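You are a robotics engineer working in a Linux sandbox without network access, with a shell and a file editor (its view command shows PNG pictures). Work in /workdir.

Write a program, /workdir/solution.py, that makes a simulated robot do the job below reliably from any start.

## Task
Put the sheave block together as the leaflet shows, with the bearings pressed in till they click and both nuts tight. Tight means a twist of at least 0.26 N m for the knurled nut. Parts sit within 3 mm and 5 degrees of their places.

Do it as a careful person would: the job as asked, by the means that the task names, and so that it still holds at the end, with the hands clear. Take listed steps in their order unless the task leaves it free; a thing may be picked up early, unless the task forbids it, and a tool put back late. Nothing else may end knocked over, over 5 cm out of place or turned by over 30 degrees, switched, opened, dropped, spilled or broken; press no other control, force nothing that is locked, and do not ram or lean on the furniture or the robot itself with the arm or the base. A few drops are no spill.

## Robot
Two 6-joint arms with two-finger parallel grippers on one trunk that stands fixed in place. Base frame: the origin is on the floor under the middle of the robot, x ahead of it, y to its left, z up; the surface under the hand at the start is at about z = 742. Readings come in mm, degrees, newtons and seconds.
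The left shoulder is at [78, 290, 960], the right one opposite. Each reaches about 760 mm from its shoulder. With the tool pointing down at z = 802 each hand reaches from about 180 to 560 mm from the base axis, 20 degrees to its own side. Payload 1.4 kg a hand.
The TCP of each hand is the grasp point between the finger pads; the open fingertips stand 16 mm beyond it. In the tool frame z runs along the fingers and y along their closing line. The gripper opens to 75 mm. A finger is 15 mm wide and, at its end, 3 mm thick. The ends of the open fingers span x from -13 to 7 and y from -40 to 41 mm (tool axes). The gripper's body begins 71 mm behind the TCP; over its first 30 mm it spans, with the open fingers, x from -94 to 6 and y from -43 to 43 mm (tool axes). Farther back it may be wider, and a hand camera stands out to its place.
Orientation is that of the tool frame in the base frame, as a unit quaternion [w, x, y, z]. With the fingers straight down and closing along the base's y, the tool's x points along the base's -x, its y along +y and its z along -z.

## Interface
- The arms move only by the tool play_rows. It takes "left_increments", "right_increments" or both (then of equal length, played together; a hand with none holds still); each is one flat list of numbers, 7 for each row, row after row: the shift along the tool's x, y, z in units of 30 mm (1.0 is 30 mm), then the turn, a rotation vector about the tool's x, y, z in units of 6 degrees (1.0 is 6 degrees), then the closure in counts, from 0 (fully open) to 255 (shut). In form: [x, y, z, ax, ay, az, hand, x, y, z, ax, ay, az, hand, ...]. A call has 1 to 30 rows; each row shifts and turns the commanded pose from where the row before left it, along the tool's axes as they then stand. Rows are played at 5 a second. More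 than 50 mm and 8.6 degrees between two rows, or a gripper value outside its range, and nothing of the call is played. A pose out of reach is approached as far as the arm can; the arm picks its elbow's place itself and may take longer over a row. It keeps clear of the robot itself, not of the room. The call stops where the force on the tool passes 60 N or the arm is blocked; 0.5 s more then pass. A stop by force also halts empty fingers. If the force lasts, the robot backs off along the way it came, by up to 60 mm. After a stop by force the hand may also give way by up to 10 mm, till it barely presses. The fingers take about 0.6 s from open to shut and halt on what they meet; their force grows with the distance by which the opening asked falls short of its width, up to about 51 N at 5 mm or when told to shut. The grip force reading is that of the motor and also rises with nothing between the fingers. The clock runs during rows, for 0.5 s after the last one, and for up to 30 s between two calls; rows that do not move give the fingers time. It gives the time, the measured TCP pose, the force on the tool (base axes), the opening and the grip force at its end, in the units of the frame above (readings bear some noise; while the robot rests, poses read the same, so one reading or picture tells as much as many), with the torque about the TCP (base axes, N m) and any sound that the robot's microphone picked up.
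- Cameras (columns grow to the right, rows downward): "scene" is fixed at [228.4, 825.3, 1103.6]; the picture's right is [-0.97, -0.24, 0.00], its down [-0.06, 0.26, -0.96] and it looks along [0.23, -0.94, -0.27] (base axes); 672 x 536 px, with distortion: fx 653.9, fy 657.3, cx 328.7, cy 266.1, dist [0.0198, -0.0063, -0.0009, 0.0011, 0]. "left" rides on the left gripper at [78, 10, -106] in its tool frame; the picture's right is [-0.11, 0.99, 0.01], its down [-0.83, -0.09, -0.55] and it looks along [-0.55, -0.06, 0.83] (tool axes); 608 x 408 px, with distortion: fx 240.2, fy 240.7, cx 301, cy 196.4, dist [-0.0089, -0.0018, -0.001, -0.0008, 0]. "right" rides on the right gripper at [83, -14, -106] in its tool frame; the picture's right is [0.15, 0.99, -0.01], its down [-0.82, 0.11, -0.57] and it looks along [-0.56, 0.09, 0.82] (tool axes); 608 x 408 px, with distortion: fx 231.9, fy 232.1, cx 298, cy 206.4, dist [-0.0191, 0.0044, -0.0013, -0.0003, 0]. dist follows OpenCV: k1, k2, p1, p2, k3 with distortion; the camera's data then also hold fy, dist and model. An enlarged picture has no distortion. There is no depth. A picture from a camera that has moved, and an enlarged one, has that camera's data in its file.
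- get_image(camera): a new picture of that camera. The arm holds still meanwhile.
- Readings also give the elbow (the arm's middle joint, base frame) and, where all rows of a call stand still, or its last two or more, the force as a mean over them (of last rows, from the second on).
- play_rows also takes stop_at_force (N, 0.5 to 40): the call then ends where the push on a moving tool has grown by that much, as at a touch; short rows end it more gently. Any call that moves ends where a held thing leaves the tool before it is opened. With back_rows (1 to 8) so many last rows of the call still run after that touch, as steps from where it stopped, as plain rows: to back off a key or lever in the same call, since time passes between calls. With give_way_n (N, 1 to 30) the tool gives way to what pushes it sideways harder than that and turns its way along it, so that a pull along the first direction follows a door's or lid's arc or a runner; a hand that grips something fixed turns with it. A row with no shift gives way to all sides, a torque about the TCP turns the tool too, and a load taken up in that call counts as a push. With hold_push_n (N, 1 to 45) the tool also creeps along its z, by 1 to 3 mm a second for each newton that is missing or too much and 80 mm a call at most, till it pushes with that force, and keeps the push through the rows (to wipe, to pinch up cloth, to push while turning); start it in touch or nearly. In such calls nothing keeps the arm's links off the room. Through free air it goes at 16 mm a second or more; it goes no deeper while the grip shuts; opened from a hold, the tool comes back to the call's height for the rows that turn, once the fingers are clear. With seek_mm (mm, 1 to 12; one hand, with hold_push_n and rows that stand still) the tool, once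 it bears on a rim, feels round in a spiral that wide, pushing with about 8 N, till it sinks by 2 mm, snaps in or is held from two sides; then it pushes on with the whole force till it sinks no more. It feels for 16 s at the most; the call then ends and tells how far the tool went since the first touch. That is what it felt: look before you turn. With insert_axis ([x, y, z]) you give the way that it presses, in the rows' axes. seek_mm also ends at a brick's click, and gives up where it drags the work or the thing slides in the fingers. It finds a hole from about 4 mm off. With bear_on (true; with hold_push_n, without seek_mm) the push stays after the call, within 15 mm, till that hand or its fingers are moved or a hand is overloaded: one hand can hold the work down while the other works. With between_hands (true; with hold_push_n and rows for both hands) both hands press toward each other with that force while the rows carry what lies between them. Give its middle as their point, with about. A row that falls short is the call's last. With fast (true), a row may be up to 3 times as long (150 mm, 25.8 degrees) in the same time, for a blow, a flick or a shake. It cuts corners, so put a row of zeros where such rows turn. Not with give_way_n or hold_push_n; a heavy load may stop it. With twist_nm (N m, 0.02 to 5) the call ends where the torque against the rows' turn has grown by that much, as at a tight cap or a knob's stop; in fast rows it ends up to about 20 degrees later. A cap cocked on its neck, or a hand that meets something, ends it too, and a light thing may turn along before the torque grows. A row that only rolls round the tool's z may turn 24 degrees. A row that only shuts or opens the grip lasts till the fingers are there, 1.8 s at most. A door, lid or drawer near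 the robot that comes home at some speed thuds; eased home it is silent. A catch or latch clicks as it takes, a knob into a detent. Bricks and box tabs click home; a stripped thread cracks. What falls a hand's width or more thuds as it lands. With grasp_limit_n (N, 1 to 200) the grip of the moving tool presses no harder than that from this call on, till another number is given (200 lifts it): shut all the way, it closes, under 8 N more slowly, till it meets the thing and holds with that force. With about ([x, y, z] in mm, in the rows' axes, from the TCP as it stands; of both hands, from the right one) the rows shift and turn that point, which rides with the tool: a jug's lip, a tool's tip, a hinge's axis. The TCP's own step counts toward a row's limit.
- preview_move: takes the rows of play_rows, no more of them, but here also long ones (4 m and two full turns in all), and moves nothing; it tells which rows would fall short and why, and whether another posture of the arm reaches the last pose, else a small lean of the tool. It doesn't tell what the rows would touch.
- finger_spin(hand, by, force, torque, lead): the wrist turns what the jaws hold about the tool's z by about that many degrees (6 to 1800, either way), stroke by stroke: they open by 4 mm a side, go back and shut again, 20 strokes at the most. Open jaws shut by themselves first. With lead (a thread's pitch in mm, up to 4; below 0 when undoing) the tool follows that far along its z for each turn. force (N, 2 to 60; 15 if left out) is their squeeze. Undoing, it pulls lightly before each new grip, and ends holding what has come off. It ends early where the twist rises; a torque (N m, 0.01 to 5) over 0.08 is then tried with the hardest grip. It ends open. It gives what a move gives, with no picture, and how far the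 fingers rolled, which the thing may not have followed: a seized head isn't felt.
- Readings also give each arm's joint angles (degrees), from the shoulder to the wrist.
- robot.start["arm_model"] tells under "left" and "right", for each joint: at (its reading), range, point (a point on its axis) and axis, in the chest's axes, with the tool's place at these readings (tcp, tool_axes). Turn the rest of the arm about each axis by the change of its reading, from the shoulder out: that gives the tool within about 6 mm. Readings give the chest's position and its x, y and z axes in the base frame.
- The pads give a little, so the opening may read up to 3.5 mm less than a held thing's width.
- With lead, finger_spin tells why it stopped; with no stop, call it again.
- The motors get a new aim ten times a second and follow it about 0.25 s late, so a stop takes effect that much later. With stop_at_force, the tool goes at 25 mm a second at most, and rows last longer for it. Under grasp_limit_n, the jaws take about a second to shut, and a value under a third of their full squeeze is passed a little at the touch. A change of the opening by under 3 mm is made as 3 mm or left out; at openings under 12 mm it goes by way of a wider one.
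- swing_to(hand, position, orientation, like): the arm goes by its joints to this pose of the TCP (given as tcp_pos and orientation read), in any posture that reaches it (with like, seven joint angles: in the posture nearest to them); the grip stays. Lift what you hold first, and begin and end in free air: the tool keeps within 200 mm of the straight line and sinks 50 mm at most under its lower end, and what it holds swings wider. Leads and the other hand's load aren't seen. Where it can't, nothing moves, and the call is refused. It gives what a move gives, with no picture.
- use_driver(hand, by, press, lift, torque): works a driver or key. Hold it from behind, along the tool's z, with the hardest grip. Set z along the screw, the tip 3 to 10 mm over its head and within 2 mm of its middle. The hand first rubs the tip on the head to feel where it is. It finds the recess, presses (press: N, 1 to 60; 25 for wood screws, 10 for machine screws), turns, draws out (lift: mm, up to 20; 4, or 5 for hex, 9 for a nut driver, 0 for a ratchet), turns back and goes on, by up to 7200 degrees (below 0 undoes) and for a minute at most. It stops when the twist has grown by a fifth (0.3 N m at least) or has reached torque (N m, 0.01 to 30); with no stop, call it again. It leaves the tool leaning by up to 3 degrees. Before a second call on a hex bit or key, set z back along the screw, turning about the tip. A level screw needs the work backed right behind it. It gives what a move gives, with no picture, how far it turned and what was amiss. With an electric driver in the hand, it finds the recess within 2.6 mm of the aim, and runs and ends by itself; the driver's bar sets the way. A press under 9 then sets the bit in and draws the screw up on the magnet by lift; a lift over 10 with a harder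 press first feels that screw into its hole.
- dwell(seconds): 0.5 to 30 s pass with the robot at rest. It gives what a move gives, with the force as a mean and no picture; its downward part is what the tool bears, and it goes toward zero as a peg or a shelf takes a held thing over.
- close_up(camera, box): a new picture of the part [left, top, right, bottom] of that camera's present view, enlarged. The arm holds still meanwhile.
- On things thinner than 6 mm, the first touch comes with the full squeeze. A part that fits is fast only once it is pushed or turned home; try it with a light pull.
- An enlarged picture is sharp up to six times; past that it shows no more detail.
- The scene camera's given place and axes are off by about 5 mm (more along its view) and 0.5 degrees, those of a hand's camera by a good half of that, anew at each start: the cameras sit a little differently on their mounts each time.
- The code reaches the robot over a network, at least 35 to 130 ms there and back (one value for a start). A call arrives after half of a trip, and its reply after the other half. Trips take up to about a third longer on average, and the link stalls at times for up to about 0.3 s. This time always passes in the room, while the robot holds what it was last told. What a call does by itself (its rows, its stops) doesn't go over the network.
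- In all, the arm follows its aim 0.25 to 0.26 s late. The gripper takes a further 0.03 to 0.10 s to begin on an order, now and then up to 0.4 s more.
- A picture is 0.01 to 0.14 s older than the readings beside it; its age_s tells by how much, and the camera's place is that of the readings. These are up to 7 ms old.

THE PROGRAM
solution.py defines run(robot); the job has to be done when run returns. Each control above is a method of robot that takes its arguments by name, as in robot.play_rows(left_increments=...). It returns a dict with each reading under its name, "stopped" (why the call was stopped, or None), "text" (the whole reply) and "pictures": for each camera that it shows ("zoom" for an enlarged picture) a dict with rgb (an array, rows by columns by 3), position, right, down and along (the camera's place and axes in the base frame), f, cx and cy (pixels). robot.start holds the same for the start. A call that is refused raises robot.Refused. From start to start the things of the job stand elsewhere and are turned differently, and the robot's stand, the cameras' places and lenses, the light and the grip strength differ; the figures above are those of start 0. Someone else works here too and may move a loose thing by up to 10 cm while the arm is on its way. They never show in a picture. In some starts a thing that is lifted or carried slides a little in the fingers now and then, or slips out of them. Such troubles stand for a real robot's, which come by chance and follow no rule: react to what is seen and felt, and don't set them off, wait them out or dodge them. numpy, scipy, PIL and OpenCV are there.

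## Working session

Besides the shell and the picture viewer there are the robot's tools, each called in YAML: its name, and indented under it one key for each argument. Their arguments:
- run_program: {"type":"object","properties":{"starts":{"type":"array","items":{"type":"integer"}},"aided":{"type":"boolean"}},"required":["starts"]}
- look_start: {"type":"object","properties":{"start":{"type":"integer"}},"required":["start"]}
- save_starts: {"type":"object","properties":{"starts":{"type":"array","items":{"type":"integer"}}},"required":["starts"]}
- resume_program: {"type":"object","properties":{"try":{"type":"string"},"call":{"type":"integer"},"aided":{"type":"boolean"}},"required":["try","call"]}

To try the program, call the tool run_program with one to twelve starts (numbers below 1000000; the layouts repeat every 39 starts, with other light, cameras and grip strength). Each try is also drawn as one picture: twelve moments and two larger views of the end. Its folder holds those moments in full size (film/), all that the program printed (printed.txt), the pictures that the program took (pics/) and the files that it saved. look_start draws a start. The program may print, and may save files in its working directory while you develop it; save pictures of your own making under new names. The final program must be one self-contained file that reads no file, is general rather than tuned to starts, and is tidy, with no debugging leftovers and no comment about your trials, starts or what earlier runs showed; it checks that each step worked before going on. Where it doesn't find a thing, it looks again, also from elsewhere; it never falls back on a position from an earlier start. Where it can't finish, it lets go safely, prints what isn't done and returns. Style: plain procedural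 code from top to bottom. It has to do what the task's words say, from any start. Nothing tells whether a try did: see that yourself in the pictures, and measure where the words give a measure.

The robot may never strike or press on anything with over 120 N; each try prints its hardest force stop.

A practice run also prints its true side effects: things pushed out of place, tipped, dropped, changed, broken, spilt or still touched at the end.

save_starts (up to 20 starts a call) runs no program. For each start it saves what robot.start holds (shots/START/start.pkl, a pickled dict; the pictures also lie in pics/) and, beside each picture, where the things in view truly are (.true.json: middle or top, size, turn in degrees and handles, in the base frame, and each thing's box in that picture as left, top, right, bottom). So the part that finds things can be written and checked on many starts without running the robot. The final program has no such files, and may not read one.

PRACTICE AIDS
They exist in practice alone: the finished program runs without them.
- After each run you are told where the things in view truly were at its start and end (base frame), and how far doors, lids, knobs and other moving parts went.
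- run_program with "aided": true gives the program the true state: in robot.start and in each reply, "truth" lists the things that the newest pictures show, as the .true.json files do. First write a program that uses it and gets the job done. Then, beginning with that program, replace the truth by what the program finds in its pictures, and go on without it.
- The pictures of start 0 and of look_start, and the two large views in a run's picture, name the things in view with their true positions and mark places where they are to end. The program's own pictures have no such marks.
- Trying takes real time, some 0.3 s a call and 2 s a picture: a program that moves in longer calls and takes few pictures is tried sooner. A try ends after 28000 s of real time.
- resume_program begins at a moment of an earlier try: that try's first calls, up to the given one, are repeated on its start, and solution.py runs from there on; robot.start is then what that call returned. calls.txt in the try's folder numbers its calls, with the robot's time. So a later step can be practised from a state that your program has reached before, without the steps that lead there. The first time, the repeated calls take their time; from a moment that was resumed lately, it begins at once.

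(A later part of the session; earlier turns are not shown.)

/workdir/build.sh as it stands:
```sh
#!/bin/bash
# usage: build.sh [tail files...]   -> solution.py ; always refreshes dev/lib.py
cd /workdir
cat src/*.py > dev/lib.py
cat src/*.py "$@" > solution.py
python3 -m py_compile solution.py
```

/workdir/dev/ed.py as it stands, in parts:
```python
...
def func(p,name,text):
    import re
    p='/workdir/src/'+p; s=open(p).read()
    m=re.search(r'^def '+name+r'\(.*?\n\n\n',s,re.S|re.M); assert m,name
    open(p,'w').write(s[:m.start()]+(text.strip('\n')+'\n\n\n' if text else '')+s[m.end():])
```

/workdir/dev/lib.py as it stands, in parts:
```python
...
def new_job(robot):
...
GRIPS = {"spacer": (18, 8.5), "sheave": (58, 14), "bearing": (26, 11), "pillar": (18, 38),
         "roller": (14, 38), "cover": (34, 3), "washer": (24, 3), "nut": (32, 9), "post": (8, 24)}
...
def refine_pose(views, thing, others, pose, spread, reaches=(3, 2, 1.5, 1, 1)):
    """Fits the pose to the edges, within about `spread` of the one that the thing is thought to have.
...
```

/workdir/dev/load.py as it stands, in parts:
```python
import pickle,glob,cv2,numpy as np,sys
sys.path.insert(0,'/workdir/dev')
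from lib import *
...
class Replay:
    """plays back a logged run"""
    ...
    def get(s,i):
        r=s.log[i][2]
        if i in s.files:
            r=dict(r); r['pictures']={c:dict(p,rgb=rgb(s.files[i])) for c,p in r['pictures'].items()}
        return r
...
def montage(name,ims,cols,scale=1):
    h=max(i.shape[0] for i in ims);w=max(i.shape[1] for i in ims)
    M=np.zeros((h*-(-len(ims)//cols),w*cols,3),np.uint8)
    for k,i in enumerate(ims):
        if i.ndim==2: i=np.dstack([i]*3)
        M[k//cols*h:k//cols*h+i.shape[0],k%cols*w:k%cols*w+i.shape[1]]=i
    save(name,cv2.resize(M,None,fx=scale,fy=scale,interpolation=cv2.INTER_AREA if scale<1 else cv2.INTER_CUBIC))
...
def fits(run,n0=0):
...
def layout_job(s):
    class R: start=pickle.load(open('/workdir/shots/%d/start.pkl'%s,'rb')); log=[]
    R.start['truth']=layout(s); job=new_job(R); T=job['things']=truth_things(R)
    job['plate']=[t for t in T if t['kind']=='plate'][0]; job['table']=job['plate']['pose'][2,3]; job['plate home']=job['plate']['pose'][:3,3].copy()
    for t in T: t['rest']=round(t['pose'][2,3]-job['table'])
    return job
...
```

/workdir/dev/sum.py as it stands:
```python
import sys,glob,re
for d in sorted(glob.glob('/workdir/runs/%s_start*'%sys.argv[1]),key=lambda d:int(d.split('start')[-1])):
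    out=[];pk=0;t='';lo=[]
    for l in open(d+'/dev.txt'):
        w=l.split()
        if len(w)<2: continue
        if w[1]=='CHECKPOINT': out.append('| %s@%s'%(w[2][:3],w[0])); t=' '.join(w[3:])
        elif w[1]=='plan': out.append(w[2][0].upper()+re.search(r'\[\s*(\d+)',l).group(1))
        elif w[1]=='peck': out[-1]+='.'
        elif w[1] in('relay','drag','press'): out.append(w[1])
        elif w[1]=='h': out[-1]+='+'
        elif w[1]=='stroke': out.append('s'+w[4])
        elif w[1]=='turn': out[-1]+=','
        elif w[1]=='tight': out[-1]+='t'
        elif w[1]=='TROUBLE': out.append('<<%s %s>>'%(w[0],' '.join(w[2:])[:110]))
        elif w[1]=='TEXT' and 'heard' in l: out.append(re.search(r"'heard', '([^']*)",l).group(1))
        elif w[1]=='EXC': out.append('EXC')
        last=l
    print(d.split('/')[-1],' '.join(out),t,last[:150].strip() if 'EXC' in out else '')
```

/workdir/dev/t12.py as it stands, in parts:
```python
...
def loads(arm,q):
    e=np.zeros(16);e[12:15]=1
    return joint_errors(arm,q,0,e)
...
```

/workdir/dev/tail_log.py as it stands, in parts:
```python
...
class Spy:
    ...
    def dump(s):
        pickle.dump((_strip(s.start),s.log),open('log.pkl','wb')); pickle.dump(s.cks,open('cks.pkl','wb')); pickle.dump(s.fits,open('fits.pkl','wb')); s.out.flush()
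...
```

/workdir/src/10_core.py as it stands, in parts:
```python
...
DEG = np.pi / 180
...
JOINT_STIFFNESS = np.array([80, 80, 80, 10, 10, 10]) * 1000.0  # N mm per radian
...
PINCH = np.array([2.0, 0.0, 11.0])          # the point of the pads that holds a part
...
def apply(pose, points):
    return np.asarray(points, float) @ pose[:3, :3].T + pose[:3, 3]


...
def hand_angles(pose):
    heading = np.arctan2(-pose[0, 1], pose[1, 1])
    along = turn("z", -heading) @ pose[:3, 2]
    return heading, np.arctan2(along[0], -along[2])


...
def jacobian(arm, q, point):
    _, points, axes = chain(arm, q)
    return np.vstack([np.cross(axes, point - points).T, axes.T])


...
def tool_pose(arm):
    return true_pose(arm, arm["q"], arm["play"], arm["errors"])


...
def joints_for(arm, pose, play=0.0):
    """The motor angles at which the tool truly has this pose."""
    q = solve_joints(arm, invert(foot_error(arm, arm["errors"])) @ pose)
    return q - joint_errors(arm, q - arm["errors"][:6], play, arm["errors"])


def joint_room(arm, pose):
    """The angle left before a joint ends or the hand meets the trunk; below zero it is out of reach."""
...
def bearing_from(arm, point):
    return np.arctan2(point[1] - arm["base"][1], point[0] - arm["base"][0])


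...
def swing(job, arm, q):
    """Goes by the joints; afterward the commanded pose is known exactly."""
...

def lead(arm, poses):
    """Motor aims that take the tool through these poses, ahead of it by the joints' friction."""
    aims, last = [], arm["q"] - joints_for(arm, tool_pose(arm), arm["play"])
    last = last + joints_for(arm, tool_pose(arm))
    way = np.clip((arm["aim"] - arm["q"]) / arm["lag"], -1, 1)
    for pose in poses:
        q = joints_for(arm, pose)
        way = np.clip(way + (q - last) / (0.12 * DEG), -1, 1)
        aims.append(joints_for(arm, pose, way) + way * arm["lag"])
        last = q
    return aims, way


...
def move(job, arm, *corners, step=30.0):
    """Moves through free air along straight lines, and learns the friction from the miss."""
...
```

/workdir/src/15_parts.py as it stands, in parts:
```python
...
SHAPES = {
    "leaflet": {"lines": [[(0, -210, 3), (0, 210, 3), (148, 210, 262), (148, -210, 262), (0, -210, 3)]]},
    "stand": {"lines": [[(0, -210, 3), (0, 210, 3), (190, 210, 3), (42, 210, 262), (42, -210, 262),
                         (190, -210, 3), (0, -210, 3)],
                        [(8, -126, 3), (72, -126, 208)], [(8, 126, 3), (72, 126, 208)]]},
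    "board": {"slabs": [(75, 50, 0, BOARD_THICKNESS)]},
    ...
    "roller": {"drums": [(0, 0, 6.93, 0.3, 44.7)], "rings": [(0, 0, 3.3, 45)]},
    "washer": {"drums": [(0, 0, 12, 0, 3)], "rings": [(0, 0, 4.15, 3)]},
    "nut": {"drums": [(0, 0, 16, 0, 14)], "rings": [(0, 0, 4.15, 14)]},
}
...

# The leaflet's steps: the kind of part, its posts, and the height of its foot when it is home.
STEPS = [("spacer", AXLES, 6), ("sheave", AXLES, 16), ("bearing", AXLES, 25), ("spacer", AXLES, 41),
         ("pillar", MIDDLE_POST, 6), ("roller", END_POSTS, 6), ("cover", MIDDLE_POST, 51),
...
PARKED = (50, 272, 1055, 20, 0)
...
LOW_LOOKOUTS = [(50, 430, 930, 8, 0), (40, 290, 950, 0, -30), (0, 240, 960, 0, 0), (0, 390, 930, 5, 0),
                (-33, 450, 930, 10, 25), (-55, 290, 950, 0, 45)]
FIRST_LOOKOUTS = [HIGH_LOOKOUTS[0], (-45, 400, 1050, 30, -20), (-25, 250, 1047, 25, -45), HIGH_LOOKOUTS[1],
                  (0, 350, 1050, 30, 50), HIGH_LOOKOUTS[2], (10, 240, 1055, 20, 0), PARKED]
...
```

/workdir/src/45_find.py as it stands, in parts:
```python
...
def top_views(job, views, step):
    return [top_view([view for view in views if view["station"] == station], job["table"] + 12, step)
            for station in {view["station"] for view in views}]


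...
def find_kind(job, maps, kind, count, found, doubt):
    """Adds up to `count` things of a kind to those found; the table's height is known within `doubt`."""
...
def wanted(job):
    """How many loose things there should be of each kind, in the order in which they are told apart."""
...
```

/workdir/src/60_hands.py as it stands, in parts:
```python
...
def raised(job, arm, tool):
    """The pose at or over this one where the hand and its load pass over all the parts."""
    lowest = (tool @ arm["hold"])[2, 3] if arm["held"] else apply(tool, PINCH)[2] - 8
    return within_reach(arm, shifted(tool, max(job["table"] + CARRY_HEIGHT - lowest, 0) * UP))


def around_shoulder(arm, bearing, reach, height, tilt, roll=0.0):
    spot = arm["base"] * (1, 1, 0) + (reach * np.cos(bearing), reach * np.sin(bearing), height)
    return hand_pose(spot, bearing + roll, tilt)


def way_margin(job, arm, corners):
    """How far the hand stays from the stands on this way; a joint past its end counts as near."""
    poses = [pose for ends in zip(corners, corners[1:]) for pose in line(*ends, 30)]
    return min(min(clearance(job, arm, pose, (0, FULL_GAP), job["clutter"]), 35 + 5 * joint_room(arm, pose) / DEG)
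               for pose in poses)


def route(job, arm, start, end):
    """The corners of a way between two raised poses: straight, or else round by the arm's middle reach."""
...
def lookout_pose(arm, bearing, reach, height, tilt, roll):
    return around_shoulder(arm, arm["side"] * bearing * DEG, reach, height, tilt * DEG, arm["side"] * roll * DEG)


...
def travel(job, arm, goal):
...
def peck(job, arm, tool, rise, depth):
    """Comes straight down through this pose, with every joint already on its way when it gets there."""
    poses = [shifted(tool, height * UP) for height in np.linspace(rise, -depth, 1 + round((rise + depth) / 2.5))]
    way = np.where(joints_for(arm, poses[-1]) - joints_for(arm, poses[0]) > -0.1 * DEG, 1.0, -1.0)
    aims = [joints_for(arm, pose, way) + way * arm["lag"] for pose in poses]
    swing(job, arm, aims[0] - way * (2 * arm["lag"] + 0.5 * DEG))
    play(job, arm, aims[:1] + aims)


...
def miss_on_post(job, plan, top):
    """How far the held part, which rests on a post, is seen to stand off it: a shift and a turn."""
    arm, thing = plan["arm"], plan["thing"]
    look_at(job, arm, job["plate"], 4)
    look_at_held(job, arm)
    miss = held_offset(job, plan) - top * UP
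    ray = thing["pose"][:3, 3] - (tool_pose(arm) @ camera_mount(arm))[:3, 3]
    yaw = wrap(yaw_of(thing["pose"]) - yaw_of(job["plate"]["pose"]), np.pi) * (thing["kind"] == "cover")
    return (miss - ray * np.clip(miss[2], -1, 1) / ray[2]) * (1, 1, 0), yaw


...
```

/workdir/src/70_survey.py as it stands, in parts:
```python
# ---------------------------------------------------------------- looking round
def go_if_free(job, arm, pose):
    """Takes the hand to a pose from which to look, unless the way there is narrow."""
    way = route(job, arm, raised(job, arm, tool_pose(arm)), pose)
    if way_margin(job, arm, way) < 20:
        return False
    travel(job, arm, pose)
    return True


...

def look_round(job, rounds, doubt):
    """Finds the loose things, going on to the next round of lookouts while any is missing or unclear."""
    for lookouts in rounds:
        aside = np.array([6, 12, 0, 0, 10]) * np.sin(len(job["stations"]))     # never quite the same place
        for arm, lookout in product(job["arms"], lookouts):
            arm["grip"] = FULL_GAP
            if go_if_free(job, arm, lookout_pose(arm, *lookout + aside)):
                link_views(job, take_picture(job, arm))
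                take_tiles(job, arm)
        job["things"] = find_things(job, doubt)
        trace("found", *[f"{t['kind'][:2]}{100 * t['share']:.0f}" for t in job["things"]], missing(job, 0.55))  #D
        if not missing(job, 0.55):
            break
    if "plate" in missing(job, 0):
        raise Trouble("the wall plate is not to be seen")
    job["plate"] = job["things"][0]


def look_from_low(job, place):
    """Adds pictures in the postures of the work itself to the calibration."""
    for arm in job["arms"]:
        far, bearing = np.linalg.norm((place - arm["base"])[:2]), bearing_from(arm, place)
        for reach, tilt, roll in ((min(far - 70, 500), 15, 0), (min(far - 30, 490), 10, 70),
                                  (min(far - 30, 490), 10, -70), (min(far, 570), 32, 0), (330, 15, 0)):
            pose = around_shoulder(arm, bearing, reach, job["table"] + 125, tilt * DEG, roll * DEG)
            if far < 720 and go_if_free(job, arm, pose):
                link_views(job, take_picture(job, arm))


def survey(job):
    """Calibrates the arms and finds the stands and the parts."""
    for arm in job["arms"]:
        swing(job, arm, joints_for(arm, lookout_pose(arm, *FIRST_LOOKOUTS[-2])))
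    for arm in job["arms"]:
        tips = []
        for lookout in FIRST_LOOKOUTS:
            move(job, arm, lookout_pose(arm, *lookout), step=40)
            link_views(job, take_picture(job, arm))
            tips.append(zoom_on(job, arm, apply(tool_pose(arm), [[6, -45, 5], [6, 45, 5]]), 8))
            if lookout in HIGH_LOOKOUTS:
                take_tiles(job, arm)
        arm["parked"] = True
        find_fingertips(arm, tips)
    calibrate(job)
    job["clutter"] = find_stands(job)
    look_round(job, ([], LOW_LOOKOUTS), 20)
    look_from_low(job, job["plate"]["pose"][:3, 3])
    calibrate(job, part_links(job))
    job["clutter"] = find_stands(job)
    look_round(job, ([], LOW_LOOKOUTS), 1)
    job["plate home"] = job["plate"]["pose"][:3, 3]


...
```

```bash
cd /workdir && python3 - <<'E'
import sys; sys.path.insert(0,'/workdir/dev'); from ed import *
sub('15_parts.py','''
# The leaflet's steps''','''WEIGHTS = {"cover": 2.2, "sheave": 0.7, "pillar": 0.5, "nut": 0.4, "bearing": 0.3}     # N; others are light

# The leaflet's steps''')
sub('10_core.py','''def lead(arm, poses):''','''def aim_for(arm, pose, way):
    """The motor aims that bring the tool and its load to this pose, each joint coming the given way."""
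    q, weight = joints_for(arm, pose, way), WEIGHTS.get(arm["held"]["kind"], 0) if arm["held"] else 0
    return q + way * arm["lag"] + weight * jacobian(arm, q, apply(pose, PINCH))[2] / JOINT_STIFFNESS


def lead(arm, poses):''','aims.append(joints_for(arm, pose, way) + way * arm["lag"])','aims.append(aim_for(arm, pose, way))')
sub('60_hands.py','[joints_for(arm, pose, way) + way * arm["lag"] for pose in poses]','[aim_for(arm, pose, way) for pose in poses]')
func('70_survey.py','go_if_free','''
def rise(job, arm):
    """Lifts the hand straight up from where it starts, above all that may stand beside it."""
    place = apply(tool_pose(arm), PINCH)
    bearing, reach = bearing_from(arm, place), np.clip(np.linalg.norm((place - arm["base"])[:2]), 240, 420)
    tilt = max(20, reach / 14) * DEG
    swing(job, arm, joints_for(arm, around_shoulder(arm, bearing, reach, PARKED[2], tilt, -bearing / 2)))


def go_if_free(job, arm, pose):
    """Takes the hand to a pose from which to look, unless that is near a stand or behind one."""
    place = apply(pose, PINCH)
    inner = around_shoulder(arm, bearing_from(arm, place), 260, place[2], hand_angles(pose)[1])
    ways = route(job, arm, raised(job, arm, tool_pose(arm)), pose), [inner, pose]
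    if min(way_margin(job, arm, way) for way in ways) < 20:
        return False
    travel(job, arm, pose)
    return True
''')
sub('70_survey.py','swing(job, arm, joints_for(arm, lookout_pose(arm, *FIRST_LOOKOUTS[-2])))','''rise(job, arm)
        move(job, arm, lookout_pose(arm, *FIRST_LOOKOUTS[-2]), step=40)''',
'''def look_round(job, rounds, doubt):''','def look_round(job, rounds):','find_things(job, doubt)','find_things(job)','LOW_LOOKOUTS), 20)','LOW_LOOKOUTS))',
'''    look_round(job, ([], LOW_LOOKOUTS), 1)
''','''    look_round(job, ([], LOW_LOOKOUTS))
    set_level(job)
''','''LOW_LOOKOUTS), 1)
''','''LOW_LOOKOUTS))
    set_level(job)
''','''def look_from_low''','''def set_level(job):
    for thing in job["things"]:
        thing["pose"][2, 3] = job["table"] + thing["rest"]


def look_from_low''')
func('45_find.py','find_things','''
def find_things(job):
    """All the loose things that the enlarged pictures from the lookouts show, the wall plate first."""
    coarse, fine, found = top_views(job, job["views"], 2.0), top_views(job, job["views"], 1.0), []
    for kind, count in wanted(job).items():
        first = kind == "plate" and "plate" not in job      # it tells the table's height
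        if count:
            find_kind(job, coarse if "slabs" in SHAPES[kind] else fine, kind, count, found, 20 if first else 4)
        if first and found:
            job["table"] = found[0]["pose"][2, 3]
    return found
''')
E
./build.sh dev/tail_log.py; dev/lg.sh 025_43 800 850 | grep -v "look plate\|held" ; dev/lg.sh 025_43 915 950; dev/lg.sh 025_43 1055 1081; cat > dev/t54.py <<'E'
from load import *
out=[]
for s in range(40):
    job=layout_job(s); P=[apply(tool_pose(a),PINCH) for a in job['arms']]
    for arm,place in zip(job['arms'],P):
        bearing, reach = bearing_from(arm, place), np.clip(np.linalg.norm((place - arm["base"])[:2]), 240, 420)
        out.append((np.linalg.norm((place - arm["base"])[:2]),arm['side']*bearing/DEG,joint_room(arm,around_shoulder(arm, bearing, reach, PARKED[2], max(20, reach / 14) * DEG, -bearing / 2))/DEG,P[0][1]-P[1][1]))
print(np.min(out,0),np.max(out,0))
E
python3 dev/t54.py
```

```text
806 peck [-0.3 0.5 -3.4] [0.3 -1.1 7.6]
808 miss [-1.7 -0.0 0.] 0.0 [-0.7 0.1 -2.9]
810 peck [0.4 0.1 -2.6] [0.7 -1.0 7.9]
812 miss [-0.7 0.3 0.] 0.0 [0.2 0.5 -2.8]
814 peck [0.9 0.2 -3.2] [-2.5 -0.9 6.8]
816 miss [0.0 -0.1 0.] 0.0 [1.0 0.0 -2.9]
818 peck [0.6 -0.1 -2.7] [0.9 -0.3 8.9]
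820 miss [-0.3 -0.3 0.] 0.0 [0.6 -0.1 -2.8]
822 peck [1.2 0.4 -3.] [1.0 -0.8 9.4]
824 miss [0.0 0.5 0.] 0.0 [1.0 0.7 -2.9]
826 peck [1.0 0.5 -2.7] [0.3 -0.2 7.5]
828 miss [0.0 -0.0 0.] 0.0 [1.0 0.1 -2.8]
830 peck [0.5 -0.0 -2.9] [0.6 -0.6 7.1]
832 miss [-0.1 -0.4 0.] 0.0 [0.8 -0.2 -2.8]
834 peck [-0.0 1.0 -2.9] [0.3 0.1 6.9]
836 miss [-1.1 1.2 0.] 0.0 [-0.1 1.4 -2.9]
838 peck [1.2 -0.5 -2.9] [-0.1 -0.4 8.6]
840 miss [0.2 -0.5 0.] 0.0 [1.2 -0.3 -2.8]
842 peck [2.6 0.4 -8.7] [0.8 0.1 3.4]
843 lower 64 [2.4 0.3 64.0] [4.5 -0.1 1.4]
845 stroke right 14.0 23
850 seat nut 0.8 [0.6 0.0 1.2 -0.1 0.6 -0.]
850 height 65.3 7
915 turn 0.0 [-3.6, -0.1, 0.2] 31.4
919 look plate 0.7 [-0.1 0.0 -0.1 0.0 0.0 0.0]
920 seat nut 0.8 [0.5 0.1 -0.5 -0.0 0.2 -0.]
920 height 59.3 7
922 turn 0.0 [-5.6, 1.6, 0.5] 31.4
926 look plate 0.7 [0.0 -0.1 0.1 -0.0 -0.0 0.0]
927 seat nut 0.8 [0.5 0.1 -0.6 -0.1 0.3 0.]
927 height 58.6 7
929 turn 0.1 [-2.1, -0.3, 0.9] 29.4
933 look plate 0.7 [-0.0 -0.0 -0.0 -0.0 0.0 0.0]
934 seat nut 0.8 [0.6 0.0 -0.6 -0.1 0.3 0.]
934 height 58.0 7
936 TEXT [('stopped', 'stopped in row 23 (right hand): the held thing left the tool; the commanded pose is now the measured one')]
941 look plate 0.7 [-0.0 0.2 -0.0 0.0 -0.0 -0.1]
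942 seat nut 0.8 [0.5 0.1 -0.1 -0.0 0.2 0.]
942 height 57.8 7
945 tight 0.3 [-0.4, -0.5, 7.1] 30.7 79.1
946 tight 0.4 [0.0, -1.9, 8.7] 30.7 78.2
947 tight 0.5 [0.5, -1.4, 9.2] 30.7 78.2
950 CHECKPOINT nut t=1147 real=1795
950 plan right 0.7 [20. -61.0 -21.6] 0
1055 look plate 0.6 [-0.1 0.2 0.0 0.0 0.0 -0.0]
1056 seat nut 0.8 [0.4 -0.4 -0.3 0.5 0.5 -0.]
1056 height 58.0 7
1058 turn 0.0 [-6.3, 2.5, 0.4] 31.4
1062 look plate 0.6 [-0.3 -0.4 0.1 -0.0 0.0 -0.0]
1063 seat nut 0.8 [0.6 -0.5 -0.6 0.4 0.5 -0.]
1063 height 57.3 7
1065 TEXT [('stopped', 'stopped in row 18 (right hand): the held thing left the tool; the commanded pose is now the measured one')
1070 look plate 0.6 [0.2 0.4 0.0 0.0 -0.0 0.]
1071 seat nut 0.8 [0.6 -0.5 -0.4 0.3 0.5 -0.]
1071 height 56.8 7
1074 tight 0.3 [2.2, -2.5, 9.0] 30.7 66.4
1075 tight 0.5 [-0.9, -1.2, 8.7] 30.7 66.3
[192.7  -59.2  -11.71 210.58] [406.5   68.34  11.54 671.26]
```

```bash
cd /workdir && cat > dev/t55.py <<'E'
import glob,re,sys,collections,numpy as np
F=collections.defaultdict(list); S=collections.defaultdict(list); N=collections.defaultdict(list)
for run in [r for a in sys.argv[1:] for r in glob.glob('runs/%s_start*'%a)]:
    c=0
    for l in open(run+'/dev.txt'):
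        w=l.split()
        if len(w)>2 and w[1]=='CHECKPOINT': kind=w[2]
        if len(w)>2 and w[1]=='plan': c=0
        if len(w)>2 and w[1]=='peck':
            v=[float(x) for x in re.findall(r'-?\d+\.\d*',l)]; c+=1
            if v[2]<-5: S[kind].append(v[:3]); N[kind].append(c)
            else: F[kind].append(v[2])
for k in S: print(k,'pecks',np.bincount(N[k])[1:],'rest z',np.percentile(F[k] or [0],[0,25,50,75,100]).round(1),'sunk xy',np.median(S[k],0).round(1),(1.48*np.median(abs(S[k]-np.median(S[k],0)),0)).round(1))
E
python3 dev/t55.py 022 025; cat > dev/t56.py <<'E'
from load import *
ims=[]
for f in fits('runs/025_start43'):
    if f['n'] in (816,840): ims.append(f['view']['rgb'])
    if f['n'] in (644,276) and f['tag']=='seat' and len(ims)<1: ims.append(f['view']['rgb'])
montage('a',ims,3)
E
python3 dev/t56.py
```

```text
spacer pecks [30  2] rest z [-1.4 -1.3 -1.3 -1.3 -1.2] sunk xy [ -0.3   0.4 -10.4] [0.4 0.3 1. ]
sheave pecks [15  0  2  1] rest z [-3.8 -1.4 -0.5 -0.4 -0.1] sunk xy [ -0.3   0.3 -11.5] [0.5 0.4 1. ]
bearing pecks [9 6] rest z [-2.  -1.4 -0.8 -0.5 -0.2] sunk xy [ -0.3   0.4 -10.7] [0.3 0.3 1.4]
pillar pecks [1 3 0 1] rest z [-4.3 -1.2 -1.  -0.5 -0.1] sunk xy [ -0.4   0.3 -10. ] [0.4 0.4 2.2]
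roller pecks [4 4 0 1] rest z [-3.4 -2.3 -1.7 -1.7 -0.8] sunk xy [  0.6   0.2 -10.4] [0.8 0.3 0.7]
cover pecks [6 2 0 0 0 1] rest z [-3.5 -1.6 -1.4 -1.3 -1.1] sunk xy [-19.8   7.6 -14. ] [2.4 1.6 1.2]
washer pecks [3 3] rest z [-3.1 -2.8 -2.6 -2.4 -2.3] sunk xy [  0.7   0.8 -10.3] [0.5 0.3 0.6]
nut pecks [1 3 0 0 0 0 0 0 0 1] rest z [-3.4 -3.  -2.8 -2.7 -1.8] sunk xy [ 1.6  0.  -7.4] [0.5 0.5 0.4]
```

View /workdir/v/a.png

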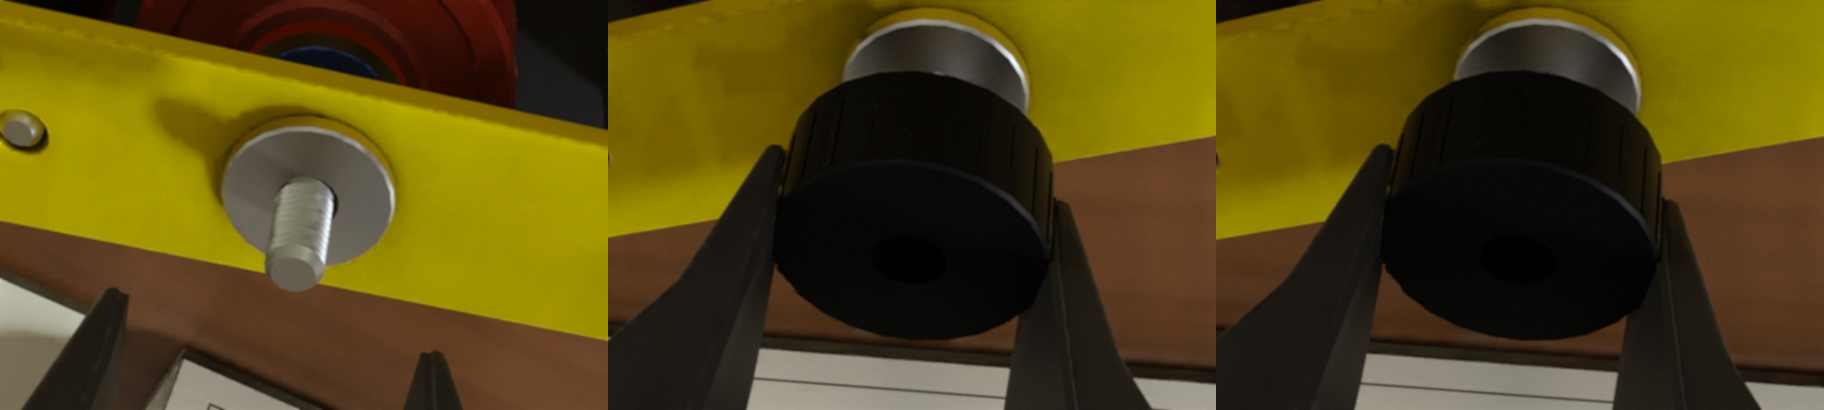

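```bash
cd /workdir && cat > dev/t57.py <<'E'
from load import *
import collections
for run in [r for a in sys.argv[1:] for r in sorted(glob.glob('runs/%s_start*'%a))]:
    C=pickle.load(open(run+'/cks.pkl','rb')); ns=sorted(C); tab=pickle.loads(C[ns[0]])['table']; Z=collections.defaultdict(list)
    for b in pickle.load(open(run+'/fits.pkl','rb')):
        f=pickle.loads(b)
        if f['tag']=='look' and f['thing']['kind']=='plate' and f['share']>.45: Z[np.searchsorted(ns,f['n'])].append(f['pose'][2,3]-tab)
    if len(Z)>11: print(run[5:],' '.join('%.1f'%np.median(Z[k]) for k in sorted(Z)))
E
python3 dev/t57.py 022 025; cat > dev/t58.py <<'E'
from load import *
# fit the cover's size/height and the axles' height with the pose free
F=[f for r in('025_start43','022_start44') for f in fits('runs/'+r) if f['tag']=='look' and f['thing']['kind']=='plate' and len(f['thing']['shape']['slabs'])==2][::4]
print(len(F))
def ev(w=17,dz=0,top=71.5,L=106,pw=41.8):
    S=[];Z=[]
    for f in F:
        sh=f['thing']['shape']; sh=dict(sh,slabs=[(107.8,pw,0,6),(L,w,51+dz,55+dz)],rings=[(x,y,r,z+dz*(z>54)) for x,y,r,z in sh['rings']],drums=[(x,y,r,b+dz*(b>54),top if t>71 and r==4 else t+dz*(b>54)) for x,y,r,b,t in sh['drums']])
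        p,s,_=refine_pose([f['view']],dict(f['thing'],shape=sh,pose=f['pose']),[t for t in f['things'] if t['kind']!='plate'],f['pose'],[20,20,5,.01,.01,.2],(3,2,1.5,1,1)); S.append(s); Z.append(p[2,3]-f['pose'][2,3])
    return '%.3f/%.1f'%(np.mean(S),np.median(Z))
for k,vs in dict(w=(16.7,16.85,17,17.15,17.3),dz=(-.5,0,.5,1,1.5),top=(70,70.5,71,72),L=(105.5,106.5),pw=(41.5,42.1)).items(): print(k,[(v,ev(**{k:v})) for v in vs])
E
python3 dev/t58.py
```

```text
022_start44 -0.0 -0.1 -0.1 -0.4 0.1 0.3 0.7 -0.1 0.5 0.2 0.9 -0.0 1.0 0.2 0.7 -0.7
022_start45 0.6 1.0 0.4 0.9 1.0 0.5 0.6 -0.1 0.8 0.8 0.8 1.1 1.0 0.8 0.7
025_start116 0.1 0.3 0.3 -0.0 0.1 0.6 0.5 0.6 0.4 -0.0 0.3 0.5
025_start43 0.4 0.8 -0.3 -0.3 0.8 0.4 0.4 0.9 0.3 0.7 0.4 0.9 1.3 0.9 0.3 0.3
25
w [(16.7, '0.676/0.3'), (16.85, '0.676/0.2'), (17, '0.666/0.0'), (17.15, '0.657/-0.0'), (17.3, '0.651/-0.0')]
dz [(-0.5, '0.653/0.5'), (0, '0.666/0.0'), (0.5, '0.669/-0.4'), (1, '0.671/-0.8'), (1.5, '0.666/-1.2')]
top [(70, '0.665/0.0'), (70.5, '0.666/0.0'), (71, '0.664/0.0'), (72, '0.663/0.0')]
L [(105.5, '0.667/0.1'), (106.5, '0.663/0.0')]
pw [(41.5, '0.674/0.2'), (42.1, '0.655/-0.1')]
```

```bash
cd /workdir && cat > dev/t59.py <<'E'
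from load import *
import collections,os
if not os.path.exists('dev/looks.pkl'):
    F=collections.defaultdict(list)
    for run in sorted(glob.glob('runs/02[25]_start*')):
        C=pickle.load(open(run+'/cks.pkl','rb')); tab=pickle.loads(C[min(C)])['table']; last=None
        for f in fits(run):
            k=f['thing']['kind']
            if f['tag']=='held' and last['tag']=='look' and last['thing']['kind']==k and f['share']>.5:
                last['z']=tab+last['thing']['rest']; f['z']=f['thing']['pose'][2,3]-last['pose'][2,3]+last['z']
                for g in(last,f): g['things']=[]
                F[k,'look'].append(last); F[k,'held'].append(f)
            last=f
    pickle.dump(dict(F),open('dev/looks.pkl','wb'))
F=pickle.load(open('dev/looks.pkl','rb'))
def ev(k,tag,shape):
    S=[];Z=[]
    for f in F[k,tag][:14]:
        p,s,_=refine_pose([f['view']],dict(f['thing'],shape=shape,pose=f['pose']),[],f['pose'],[20,20,20,.003,.003,.05],(3,2,1.5,1,1)); S.append(s); Z.append(p[2,3]-f['z'])
    return '%.2f/%.1f(%.1f)'%(np.mean(S),np.median(Z),np.std(Z))
if __name__=='__main__':
  for k in GRIPS:
    if k!='post': print(k,len(F[k,'look']),'used dz %.1f %.1f'%tuple(np.median([f['pose'][2,3]-f['z'] for f in F[k,t]]) for t in('look','held')),ev(k,'look',SHAPES[k]),ev(k,'held',SHAPES[k]))
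E
python3 dev/t59.py
```

```text
spacer 32 used dz -0.3 -0.2 0.85/-0.4(0.7) 0.91/-0.3(0.8)
sheave 17 used dz -0.5 -0.4 0.64/-0.3(0.6) 0.68/-0.3(0.6)
bearing 15 used dz 0.2 0.1 0.81/0.1(0.5) 0.80/0.1(0.6)
pillar 5 used dz 0.5 0.9 0.85/0.6(0.3) 0.85/0.9(0.2)
roller 9 used dz -0.4 -0.4 0.92/-0.3(0.4) 0.91/-0.4(0.5)
cover 11 used dz -0.3 0.0 0.86/-0.3(0.3) 0.81/0.0(0.4)
washer 6 used dz -0.3 -0.3 0.74/-0.4(0.8) 0.86/-0.5(0.4)
nut 5 used dz -1.7 -0.9 0.80/-1.7(0.7) 0.89/-0.8(0.7)
```

```bash
cd /workdir && cat > dev/t60.py <<'E'
from t59 import *
for r,b,t,h,hr in [(15.8,0,14,14,4.15),(15.8,.4,13.6,14,4.15),(15.9,.4,13.6,14,4.15),(15.9,.5,13.5,14,4.15),(16,.5,13.5,14,4.15),(15.8,.4,13.1,13.5,4.15),(15.9,.4,13.6,14,4.3),(15.9,.4,13.6,14,4.0)]:
    sh={'drums':[(0,0,r,b,t)],'rings':[(0,0,hr,h)]}; print(r,b,t,h,hr,ev('nut','look',sh),ev('nut','held',sh))
for r,b,t,h,hr in [(12,.3,2.7,3,4.15),(11.9,.3,2.7,3,4.15),(11.9,.3,2.7,3,4.3),(11.9,.2,2.8,3,4.45)]:
    sh={'drums':[(0,0,r,b,t)],'rings':[(0,0,hr,h)]}; print(r,b,t,h,hr,ev('washer','look',sh),ev('washer','held',sh))
E
python3 dev/t60.py
```

```text
15.8 0 14 14 4.15 0.84/-0.7(0.6) 0.89/-0.3(0.7)
15.8 0.4 13.6 14 4.15 0.83/0.9(0.7) 0.89/0.7(0.6)
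15.9 0.4 13.6 14 4.15 0.84/0.3(0.6) 0.90/0.5(0.6)
15.9 0.5 13.5 14 4.15 0.85/0.7(0.6) 0.89/0.9(0.7)
16 0.5 13.5 14 4.15 0.85/0.3(0.6) 0.87/0.7(0.7)
15.8 0.4 13.1 13.5 4.15 0.84/2.2(0.5) 0.84/2.1(0.7)
15.9 0.4 13.6 14 4.3 0.84/0.3(0.6) 0.90/0.3(0.6)
15.9 0.4 13.6 14 4.0 0.81/0.3(0.6) 0.83/0.7(0.7)
12 0.3 2.7 3 4.15 0.87/0.3(0.4) 0.89/2.0(0.3)
11.9 0.3 2.7 3 4.15 0.87/1.2(0.4) 0.88/2.5(0.4)
11.9 0.3 2.7 3 4.3 0.87/1.1(0.4) 0.88/2.2(0.4)
11.9 0.2 2.8 3 4.45 0.83/0.7(0.3) 0.82/1.2(0.5)
```

```bash
cd /workdir && python3 - <<'E'
import sys; sys.path.insert(0,'/workdir/dev'); from ed import *
sub('15_parts.py','[(0, 0, 12, 0, 3)], "rings": [(0, 0, 4.15, 3)]','[(0, 0, 12, 0.1, 2.9)], "rings": [(0, 0, 4.25, 3)]','[(0, 0, 16, 0, 14)], "rings": [(0, 0, 4.15, 14)]','[(0, 0, 15.9, 0.3, 13.7)], "rings": [(0, 0, 4.25, 14)]')
sub('60_hands.py','np.clip(miss[2], -1, 1)','np.clip(miss[2] + 0.8, -1.5, 1.5)')
E
./build.sh dev/tail_log.py
```

```text
(no output)
```

run_program:
  starts: [78,79,80,81,85,86,87,89,91,92,94,155]

```text
start 78: the simulator could not run this start; take another

start 79: the simulator could not run this start; take another

start 80: the simulator could not run this start; take another

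start 81: the simulator could not run this start; take another

start 85: the simulator could not run this start; take another

start 86: the program ran to its end; ended at 1373 s after 916 calls; force stops 0; side effects: none; picture: runs/026_start86/film.png
truly, at the start (base frame, mm): pulley wall plate middle [502.0, 99.0, 780.0], turned -75.0 degrees; cover plate middle [343.0, 8.0, 758.0], turned 96.0 degrees; steel pillar middle [386.0, 175.0, 766.0], turned -75.0 degrees; brass spacer middle [424.0, 9.0, 749.0], turned 96.0 degrees; brass spacer middle [331.0, -122.0, 749.0], turned -56.0 degrees; pulley sheave middle [376.0, -276.0, 753.0], turned 82.0 degrees; keeper roller middle [353.0, 231.0, 766.0], turned -95.0 degrees; thick washer middle [422.0, 337.0, 761.0], turned -33.0 degrees; brass spacer middle [414.0, -348.0, 749.0], turned -164.0 degrees; brass spacer middle [285.0, 151.0, 749.0], turned -137.0 degrees; pulley sheave middle [403.0, -164.0, 753.0], turned -62.0 degrees; keeper roller middle [331.0, 348.0, 766.0], turned 72.0 degrees; thick washer middle [448.0, 279.0, 761.0], turned -59.0 degrees; flanged bearing middle [343.0, 405.0, 752.0], turned 158.0 degrees; knurled nut middle [292.0, -60.0, 751.0], turned 26.0 degrees; flanged bearing middle [413.0, -62.0, 752.0], turned 115.0 degrees
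truly, at the end (base frame, mm): pulley wall plate middle [501.0, 100.0, 780.0], turned -75.0 degrees; cover plate middle [501.0, 100.0, 797.0], turned 105.0 degrees; steel pillar middle [500.0, 100.0, 772.0], turned -81.0 degrees; brass spacer middle [515.0, 47.0, 755.0], turned 97.0 degrees; pulley sheave middle [515.0, 47.0, 769.0], turned -145.0 degrees; keeper roller middle [525.0, 9.0, 772.0], turned -113.0 degrees; thick washer middle [487.0, 152.0, 801.0], turned -27.0 degrees; brass spacer middle [515.0, 47.0, 790.0], turned -105.0 degrees; brass spacer middle [486.0, 152.0, 755.0], turned -102.0 degrees; pulley sheave middle [487.0, 152.0, 769.0], turned -58.0 degrees; keeper roller middle [476.0, 190.0, 772.0], turned 66.0 degrees; thick washer middle [515.0, 48.0, 800.0], turned -69.0 degrees; flanged bearing middle [487.0, 152.0, 777.0], turned 115.0 degrees; knurled nut middle [487.0, 152.0, 809.0], turned 60.0 degrees; flanged bearing middle [515.0, 47.0, 777.0], turned 128.0 degrees; knurled nut middle [515.0, 47.0, 809.0], turned -103.0 degrees
The sheave block is together: both bearings clicked and both nuts are tight.

start 87: the simulator could not run this start; take another

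start 89: the simulator could not run this start; take another

start 91: the program did not end by itself; ended at 50 s after 88 calls; force stops 0; side effects: none; picture: runs/026_start91/film.png
truly, at the start (base frame, mm): pulley wall plate middle [575.0, -10.0, 773.0], turned -97.0 degrees; cover plate middle [432.0, -11.0, 750.0], turned 87.0 degrees; steel pillar middle [491.0, 350.0, 759.0], turned -67.0 degrees; brass spacer middle [438.0, 201.0, 741.0], turned 93.0 degrees; brass spacer middle [642.0, -53.0, 741.0], turned -27.0 degrees; pulley sheave middle [503.0, -223.0, 745.0], turned -106.0 degrees; keeper roller middle [499.0, 21.0, 759.0], turned 108.0 degrees; thick washer middle [571.0, 238.0, 754.0], turned -84.0 degrees; brass spacer middle [498.0, 177.0, 741.0], turned -75.0 degrees; brass spacer middle [436.0, -176.0, 741.0], turned 17.0 degrees; pulley sheave middle [570.0, -359.0, 745.0], turned 166.0 degrees; keeper roller middle [650.0, 74.0, 759.0], turned 8.0 degrees; thick washer middle [577.0, 179.0, 754.0], turned -84.0 degrees; flanged bearing middle [541.0, 327.0, 744.0], turned 142.0 degrees; knurled nut middle [614.0, -184.0, 743.0], turned 35.0 degrees; flanged bearing middle [359.0, -311.0, 744.0], turned -55.0 degrees
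truly, at the end (base frame, mm): pulley wall plate middle [575.0, -10.0, 773.0], turned -97.0 degrees; cover plate middle [432.0, -11.0, 750.0], turned 87.0 degrees; steel pillar middle [491.0, 350.0, 759.0], turned -67.0 degrees; brass spacer middle [438.0, 201.0, 741.0], turned 93.0 degrees; brass spacer middle [642.0, -53.0, 741.0], turned -27.0 degrees; pulley sheave middle [503.0, -223.0, 745.0], turned -106.0 degrees; keeper roller middle [499.0, 21.0, 759.0], turned 108.0 degrees; thick washer middle [571.0, 238.0, 754.0], turned -84.0 degrees; brass spacer middle [498.0, 177.0, 741.0], turned -75.0 degrees; brass spacer middle [436.0, -176.0, 741.0], turned 17.0 degrees; pulley sheave middle [570.0, -359.0, 745.0], turned 166.0 degrees; keeper roller middle [650.0, 74.0, 759.0], turned 8.0 degrees; thick washer middle [577.0, 179.0, 754.0], turned -84.0 degrees; flanged bearing middle [541.0, 327.0, 744.0], turned 142.0 degrees; knurled nut middle [614.0, -184.0, 743.0], turned 35.0 degrees; flanged bearing middle [359.0, -311.0, 744.0], turned -55.0 degrees

start 92: the simulator could not run this start; take another

start 94: the program did not end by itself; ended at 51 s after 88 calls; force stops 0; side effects: none; picture: runs/026_start94/film.png
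truly, at the start (base frame, mm): pulley wall plate middle [538.0, -49.0, 772.0], turned -88.0 degrees; cover plate middle [417.0, -43.0, 750.0], turned -115.0 degrees; steel pillar middle [426.0, 175.0, 759.0], turned 60.0 degrees; brass spacer middle [628.0, -359.0, 741.0], turned 167.0 degrees; brass spacer middle [411.0, 84.0, 741.0], turned 65.0 degrees; pulley sheave middle [422.0, -177.0, 745.0], turned 32.0 degrees; keeper roller middle [509.0, 284.0, 758.0], turned -108.0 degrees; thick washer middle [535.0, 213.0, 754.0], turned -79.0 degrees; brass spacer middle [501.0, 137.0, 741.0], turned 34.0 degrees; brass spacer middle [394.0, 276.0, 741.0], turned 7.0 degrees; pulley sheave middle [422.0, -313.0, 745.0], turned 159.0 degrees; keeper roller middle [487.0, 97.0, 758.0], turned -180.0 degrees; thick washer middle [551.0, 154.0, 754.0], turned -98.0 degrees; flanged bearing middle [496.0, -492.0, 744.0], turned -129.0 degrees; knurled nut middle [465.0, 205.0, 743.0], turned 47.0 degrees; flanged bearing middle [632.0, -260.0, 744.0], turned -1.0 degrees
truly, at the end (base frame, mm): pulley wall plate middle [538.0, -49.0, 772.0], turned -88.0 degrees; cover plate middle [417.0, -43.0, 750.0], turned -115.0 degrees; steel pillar middle [426.0, 175.0, 759.0], turned 60.0 degrees; brass spacer middle [628.0, -359.0, 741.0], turned 167.0 degrees; brass spacer middle [411.0, 84.0, 741.0], turned 65.0 degrees; pulley sheave middle [422.0, -177.0, 745.0], turned 32.0 degrees; keeper roller middle [509.0, 284.0, 758.0], turned -108.0 degrees; thick washer middle [535.0, 213.0, 754.0], turned -79.0 degrees; brass spacer middle [501.0, 137.0, 741.0], turned 34.0 degrees; brass spacer middle [394.0, 276.0, 741.0], turned 7.0 degrees; pulley sheave middle [422.0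, -313.0, 745.0], turned 159.0 degrees; keeper roller middle [487.0, 97.0, 758.0], turned -180.0 degrees; thick washer middle [551.0, 154.0, 754.0], turned -98.0 degrees; flanged bearing middle [496.0, -492.0, 744.0], turned -129.0 degrees; knurled nut middle [465.0, 205.0, 743.0], turned 47.0 degrees; flanged bearing middle [632.0, -260.0, 744.0], turned -1.0 degrees

start 155: the simulator could not run this start; take another
```

```bash
cd /workdir; free -m; cat /sys/fs/cgroup/memory.max /sys/fs/cgroup/memory.peak /sys/fs/cgroup/memory.events 2>&1 | tr '\n' ' '; df -h /workdir /tmp | cat; du -sh runs; ls -d runs/026*; ls runs/026_start91 runs/026_start78; cat runs/026_start91/printed.txt; tail -n 3 runs/026_start91/calls.txt runs/026_start91/dev.txt | cut -c1-200; python3 dev/sum.py 026 2>&1 | tail -3; dmesg 2>/dev/null | tail -5
```

```text
               total        used        free      shared  buff/cache   available
Mem:            3984         306        3720          13         163        3677
Swap:              0           0           0
cat: /sys/fs/cgroup/memory.max: No such file or directory cat: /sys/fs/cgroup/memory.peak: No such file or directory cat: /sys/fs/cgroup/memory.events: No such file or directory Filesystem      Size  Used Avail Use% Mounted on
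/dev/vda        252G  3.8G   78G   5% /
/dev/vda        252G  3.8G   78G   5% /
1.9G	runs
runs/026_start155
runs/026_start78
runs/026_start79
runs/026_start80
runs/026_start81
runs/026_start85
runs/026_start86
runs/026_start87
runs/026_start89
runs/026_start91
runs/026_start92
runs/026_start94
runs/026_start78:
dev.txt
pics
printed.txt
solution.py

runs/026_start91:
calls.txt
dev.txt
film
film.png
pics
printed.txt
solution.py
==> runs/026_start91/calls.txt <==
86 50.1 s play_rows
87 50.1 s get_image
88 50.3 s close_up

==> runs/026_start91/dev.txt <==
88 stand [516.41 752.72 738.99] 0.77
88 stand [ 646.57 -271.36  739.69] 0.75
88 leaflet [682.89 162.29 743.06] 0.85
026_start92   
026_start94   
026_start155   
```

```bash
cd /workdir && python3 dev/sum.py 026 | grep start86; cat > dev/t61.py <<'E'
from load import *
import lib,resource,time
t0=time.process_time()
def tr(*a): print(*[x for x in a if isinstance(x,(str,list))],'| MB',resource.getrusage(0).ru_maxrss//1024,'cpu %.0f'%(time.process_time()-t0))
lib.trace=lambda *a: tr(*a) if a[0] in('leaflet','found') else 0
R=Replay('runs/026_start86'); job=new_job(R); tr('start')
import cProfile,pstats
pr=cProfile.Profile(); pr.runcall(survey,job)
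for k,v in sorted(pstats.Stats(pr).stats.items(),key=lambda kv:-kv[1][3])[:16]: print(k[2],'%.0f'%v[3],end='; ')
E
python3 dev/t61.py
```

```text
026_start86 | spa@321 L14. | spa@343 L20. | she@364 L26. | she@386 R31. | bea@408 L14. press snap | bea@444 L20. press snap | spa@481 L14. | spa@501 R26. | pil@523 L20. | rol@546 L14. | rol@569 L26. | cov@591 L20. | was@620 L14. | was@641 L20. | nut@662 L14. s23,,,,,,,,,,,,tt | nut@785 L26. s21,,,,,,,,,,,,,t t=1120 real=2251 
start | MB 102 cpu 0Traceback (most recent call last):
  File "/workdir/dev/t61.py", line 8, in <module>
    pr=cProfile.Profile(); pr.runcall(survey,job)
                           ~~~~~~~~~~^^^^^^^^^^^^
    return func(*args, **kw)
  File "/workdir/dev/load.py", line 39, in survey
    job,V=load_views('/workdir/runs/008_start%d'%s)
                     ~~~~~~~~~~~~~~~~~~~~~~~~~~~^~
TypeError: %d format: a real number is required, not dict
```

```bash
cd /workdir && sed -i 's/pr.runcall(survey,/pr.runcall(lib.survey,/' dev/t61.py && python3 dev/t61.py; grep found runs/026_start86/dev.txt
```

```text
start | MB 102 cpu 0
leaflet | MB 318 cpu 40
found pl76 bo81 co82 sh77 sh71 pi67 ro91 nu79 nu78 be80 wa67 wa66 sp77 sp76 sp75 sp74 ['roller', 'bearing'] | MB 524 cpu 72
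found pl61 bo63 co64 sh61 sh59 pi50 ro54 ro54 nu64 nu55 be62 be58 wa60 wa54 sp55 sp52 sp47 sp46 ['pillar', 'roller', 'washer', 'spacer'] | MB 993 cpu 122
leaflet | MB 993 cpu 207
found pl57 bo79 co55 sh65 sh58 pi73 ro67 ro64 nu69 nu58 be67 be66 wa70 wa66 sp65 sp59 sp57 sp51 ['spacer'] | MB 1096 cpu 239
found pl62 bo80 co71 sh62 sh60 pi66 ro85 ro75 nu79 nu59 be74 be64 wa73 wa72 sp67 sp64 sp62 sp60 [] | MB 1506 cpu 294
survey 210; look_round 138; find_things 127; find_kind 113; guess_places 84; outline_scores 61; <built-in method builtins.sum> 60; <genexpr> 59; <filter2D> 59; find_stands 56; search_pose 44; edge_field 43; refine_pose 40; seen_edges 32; <method 'reduce' of 'numpy.ufunc' objects> 26; _mean 25; 88 found pl76 bo81 co82 sh77 sh71 pi67 ro91 nu79 nu79 be80 wa67 wa66 sp77 sp76 sp76 sp74 ['roller', 'bearing']
188 found pl61 bo63 co64 sh61 sh58 pi50 ro54 ro54 nu64 nu55 be62 be58 wa60 wa54 sp55 sp52 sp47 sp46 ['pillar', 'roller', 'nut', 'washer', 'spacer']
220 found pl57 bo79 co55 sh65 sh58 pi73 ro67 ro64 nu69 nu58 be68 be66 wa70 wa66 sp65 sp59 sp57 sp51 ['spacer']
321 found pl62 bo80 co71 sh62 sh60 pi66 ro85 ro75 nu79 nu59 be74 be64 wa74 wa71 sp67 sp64 sp62 sp60 []
```

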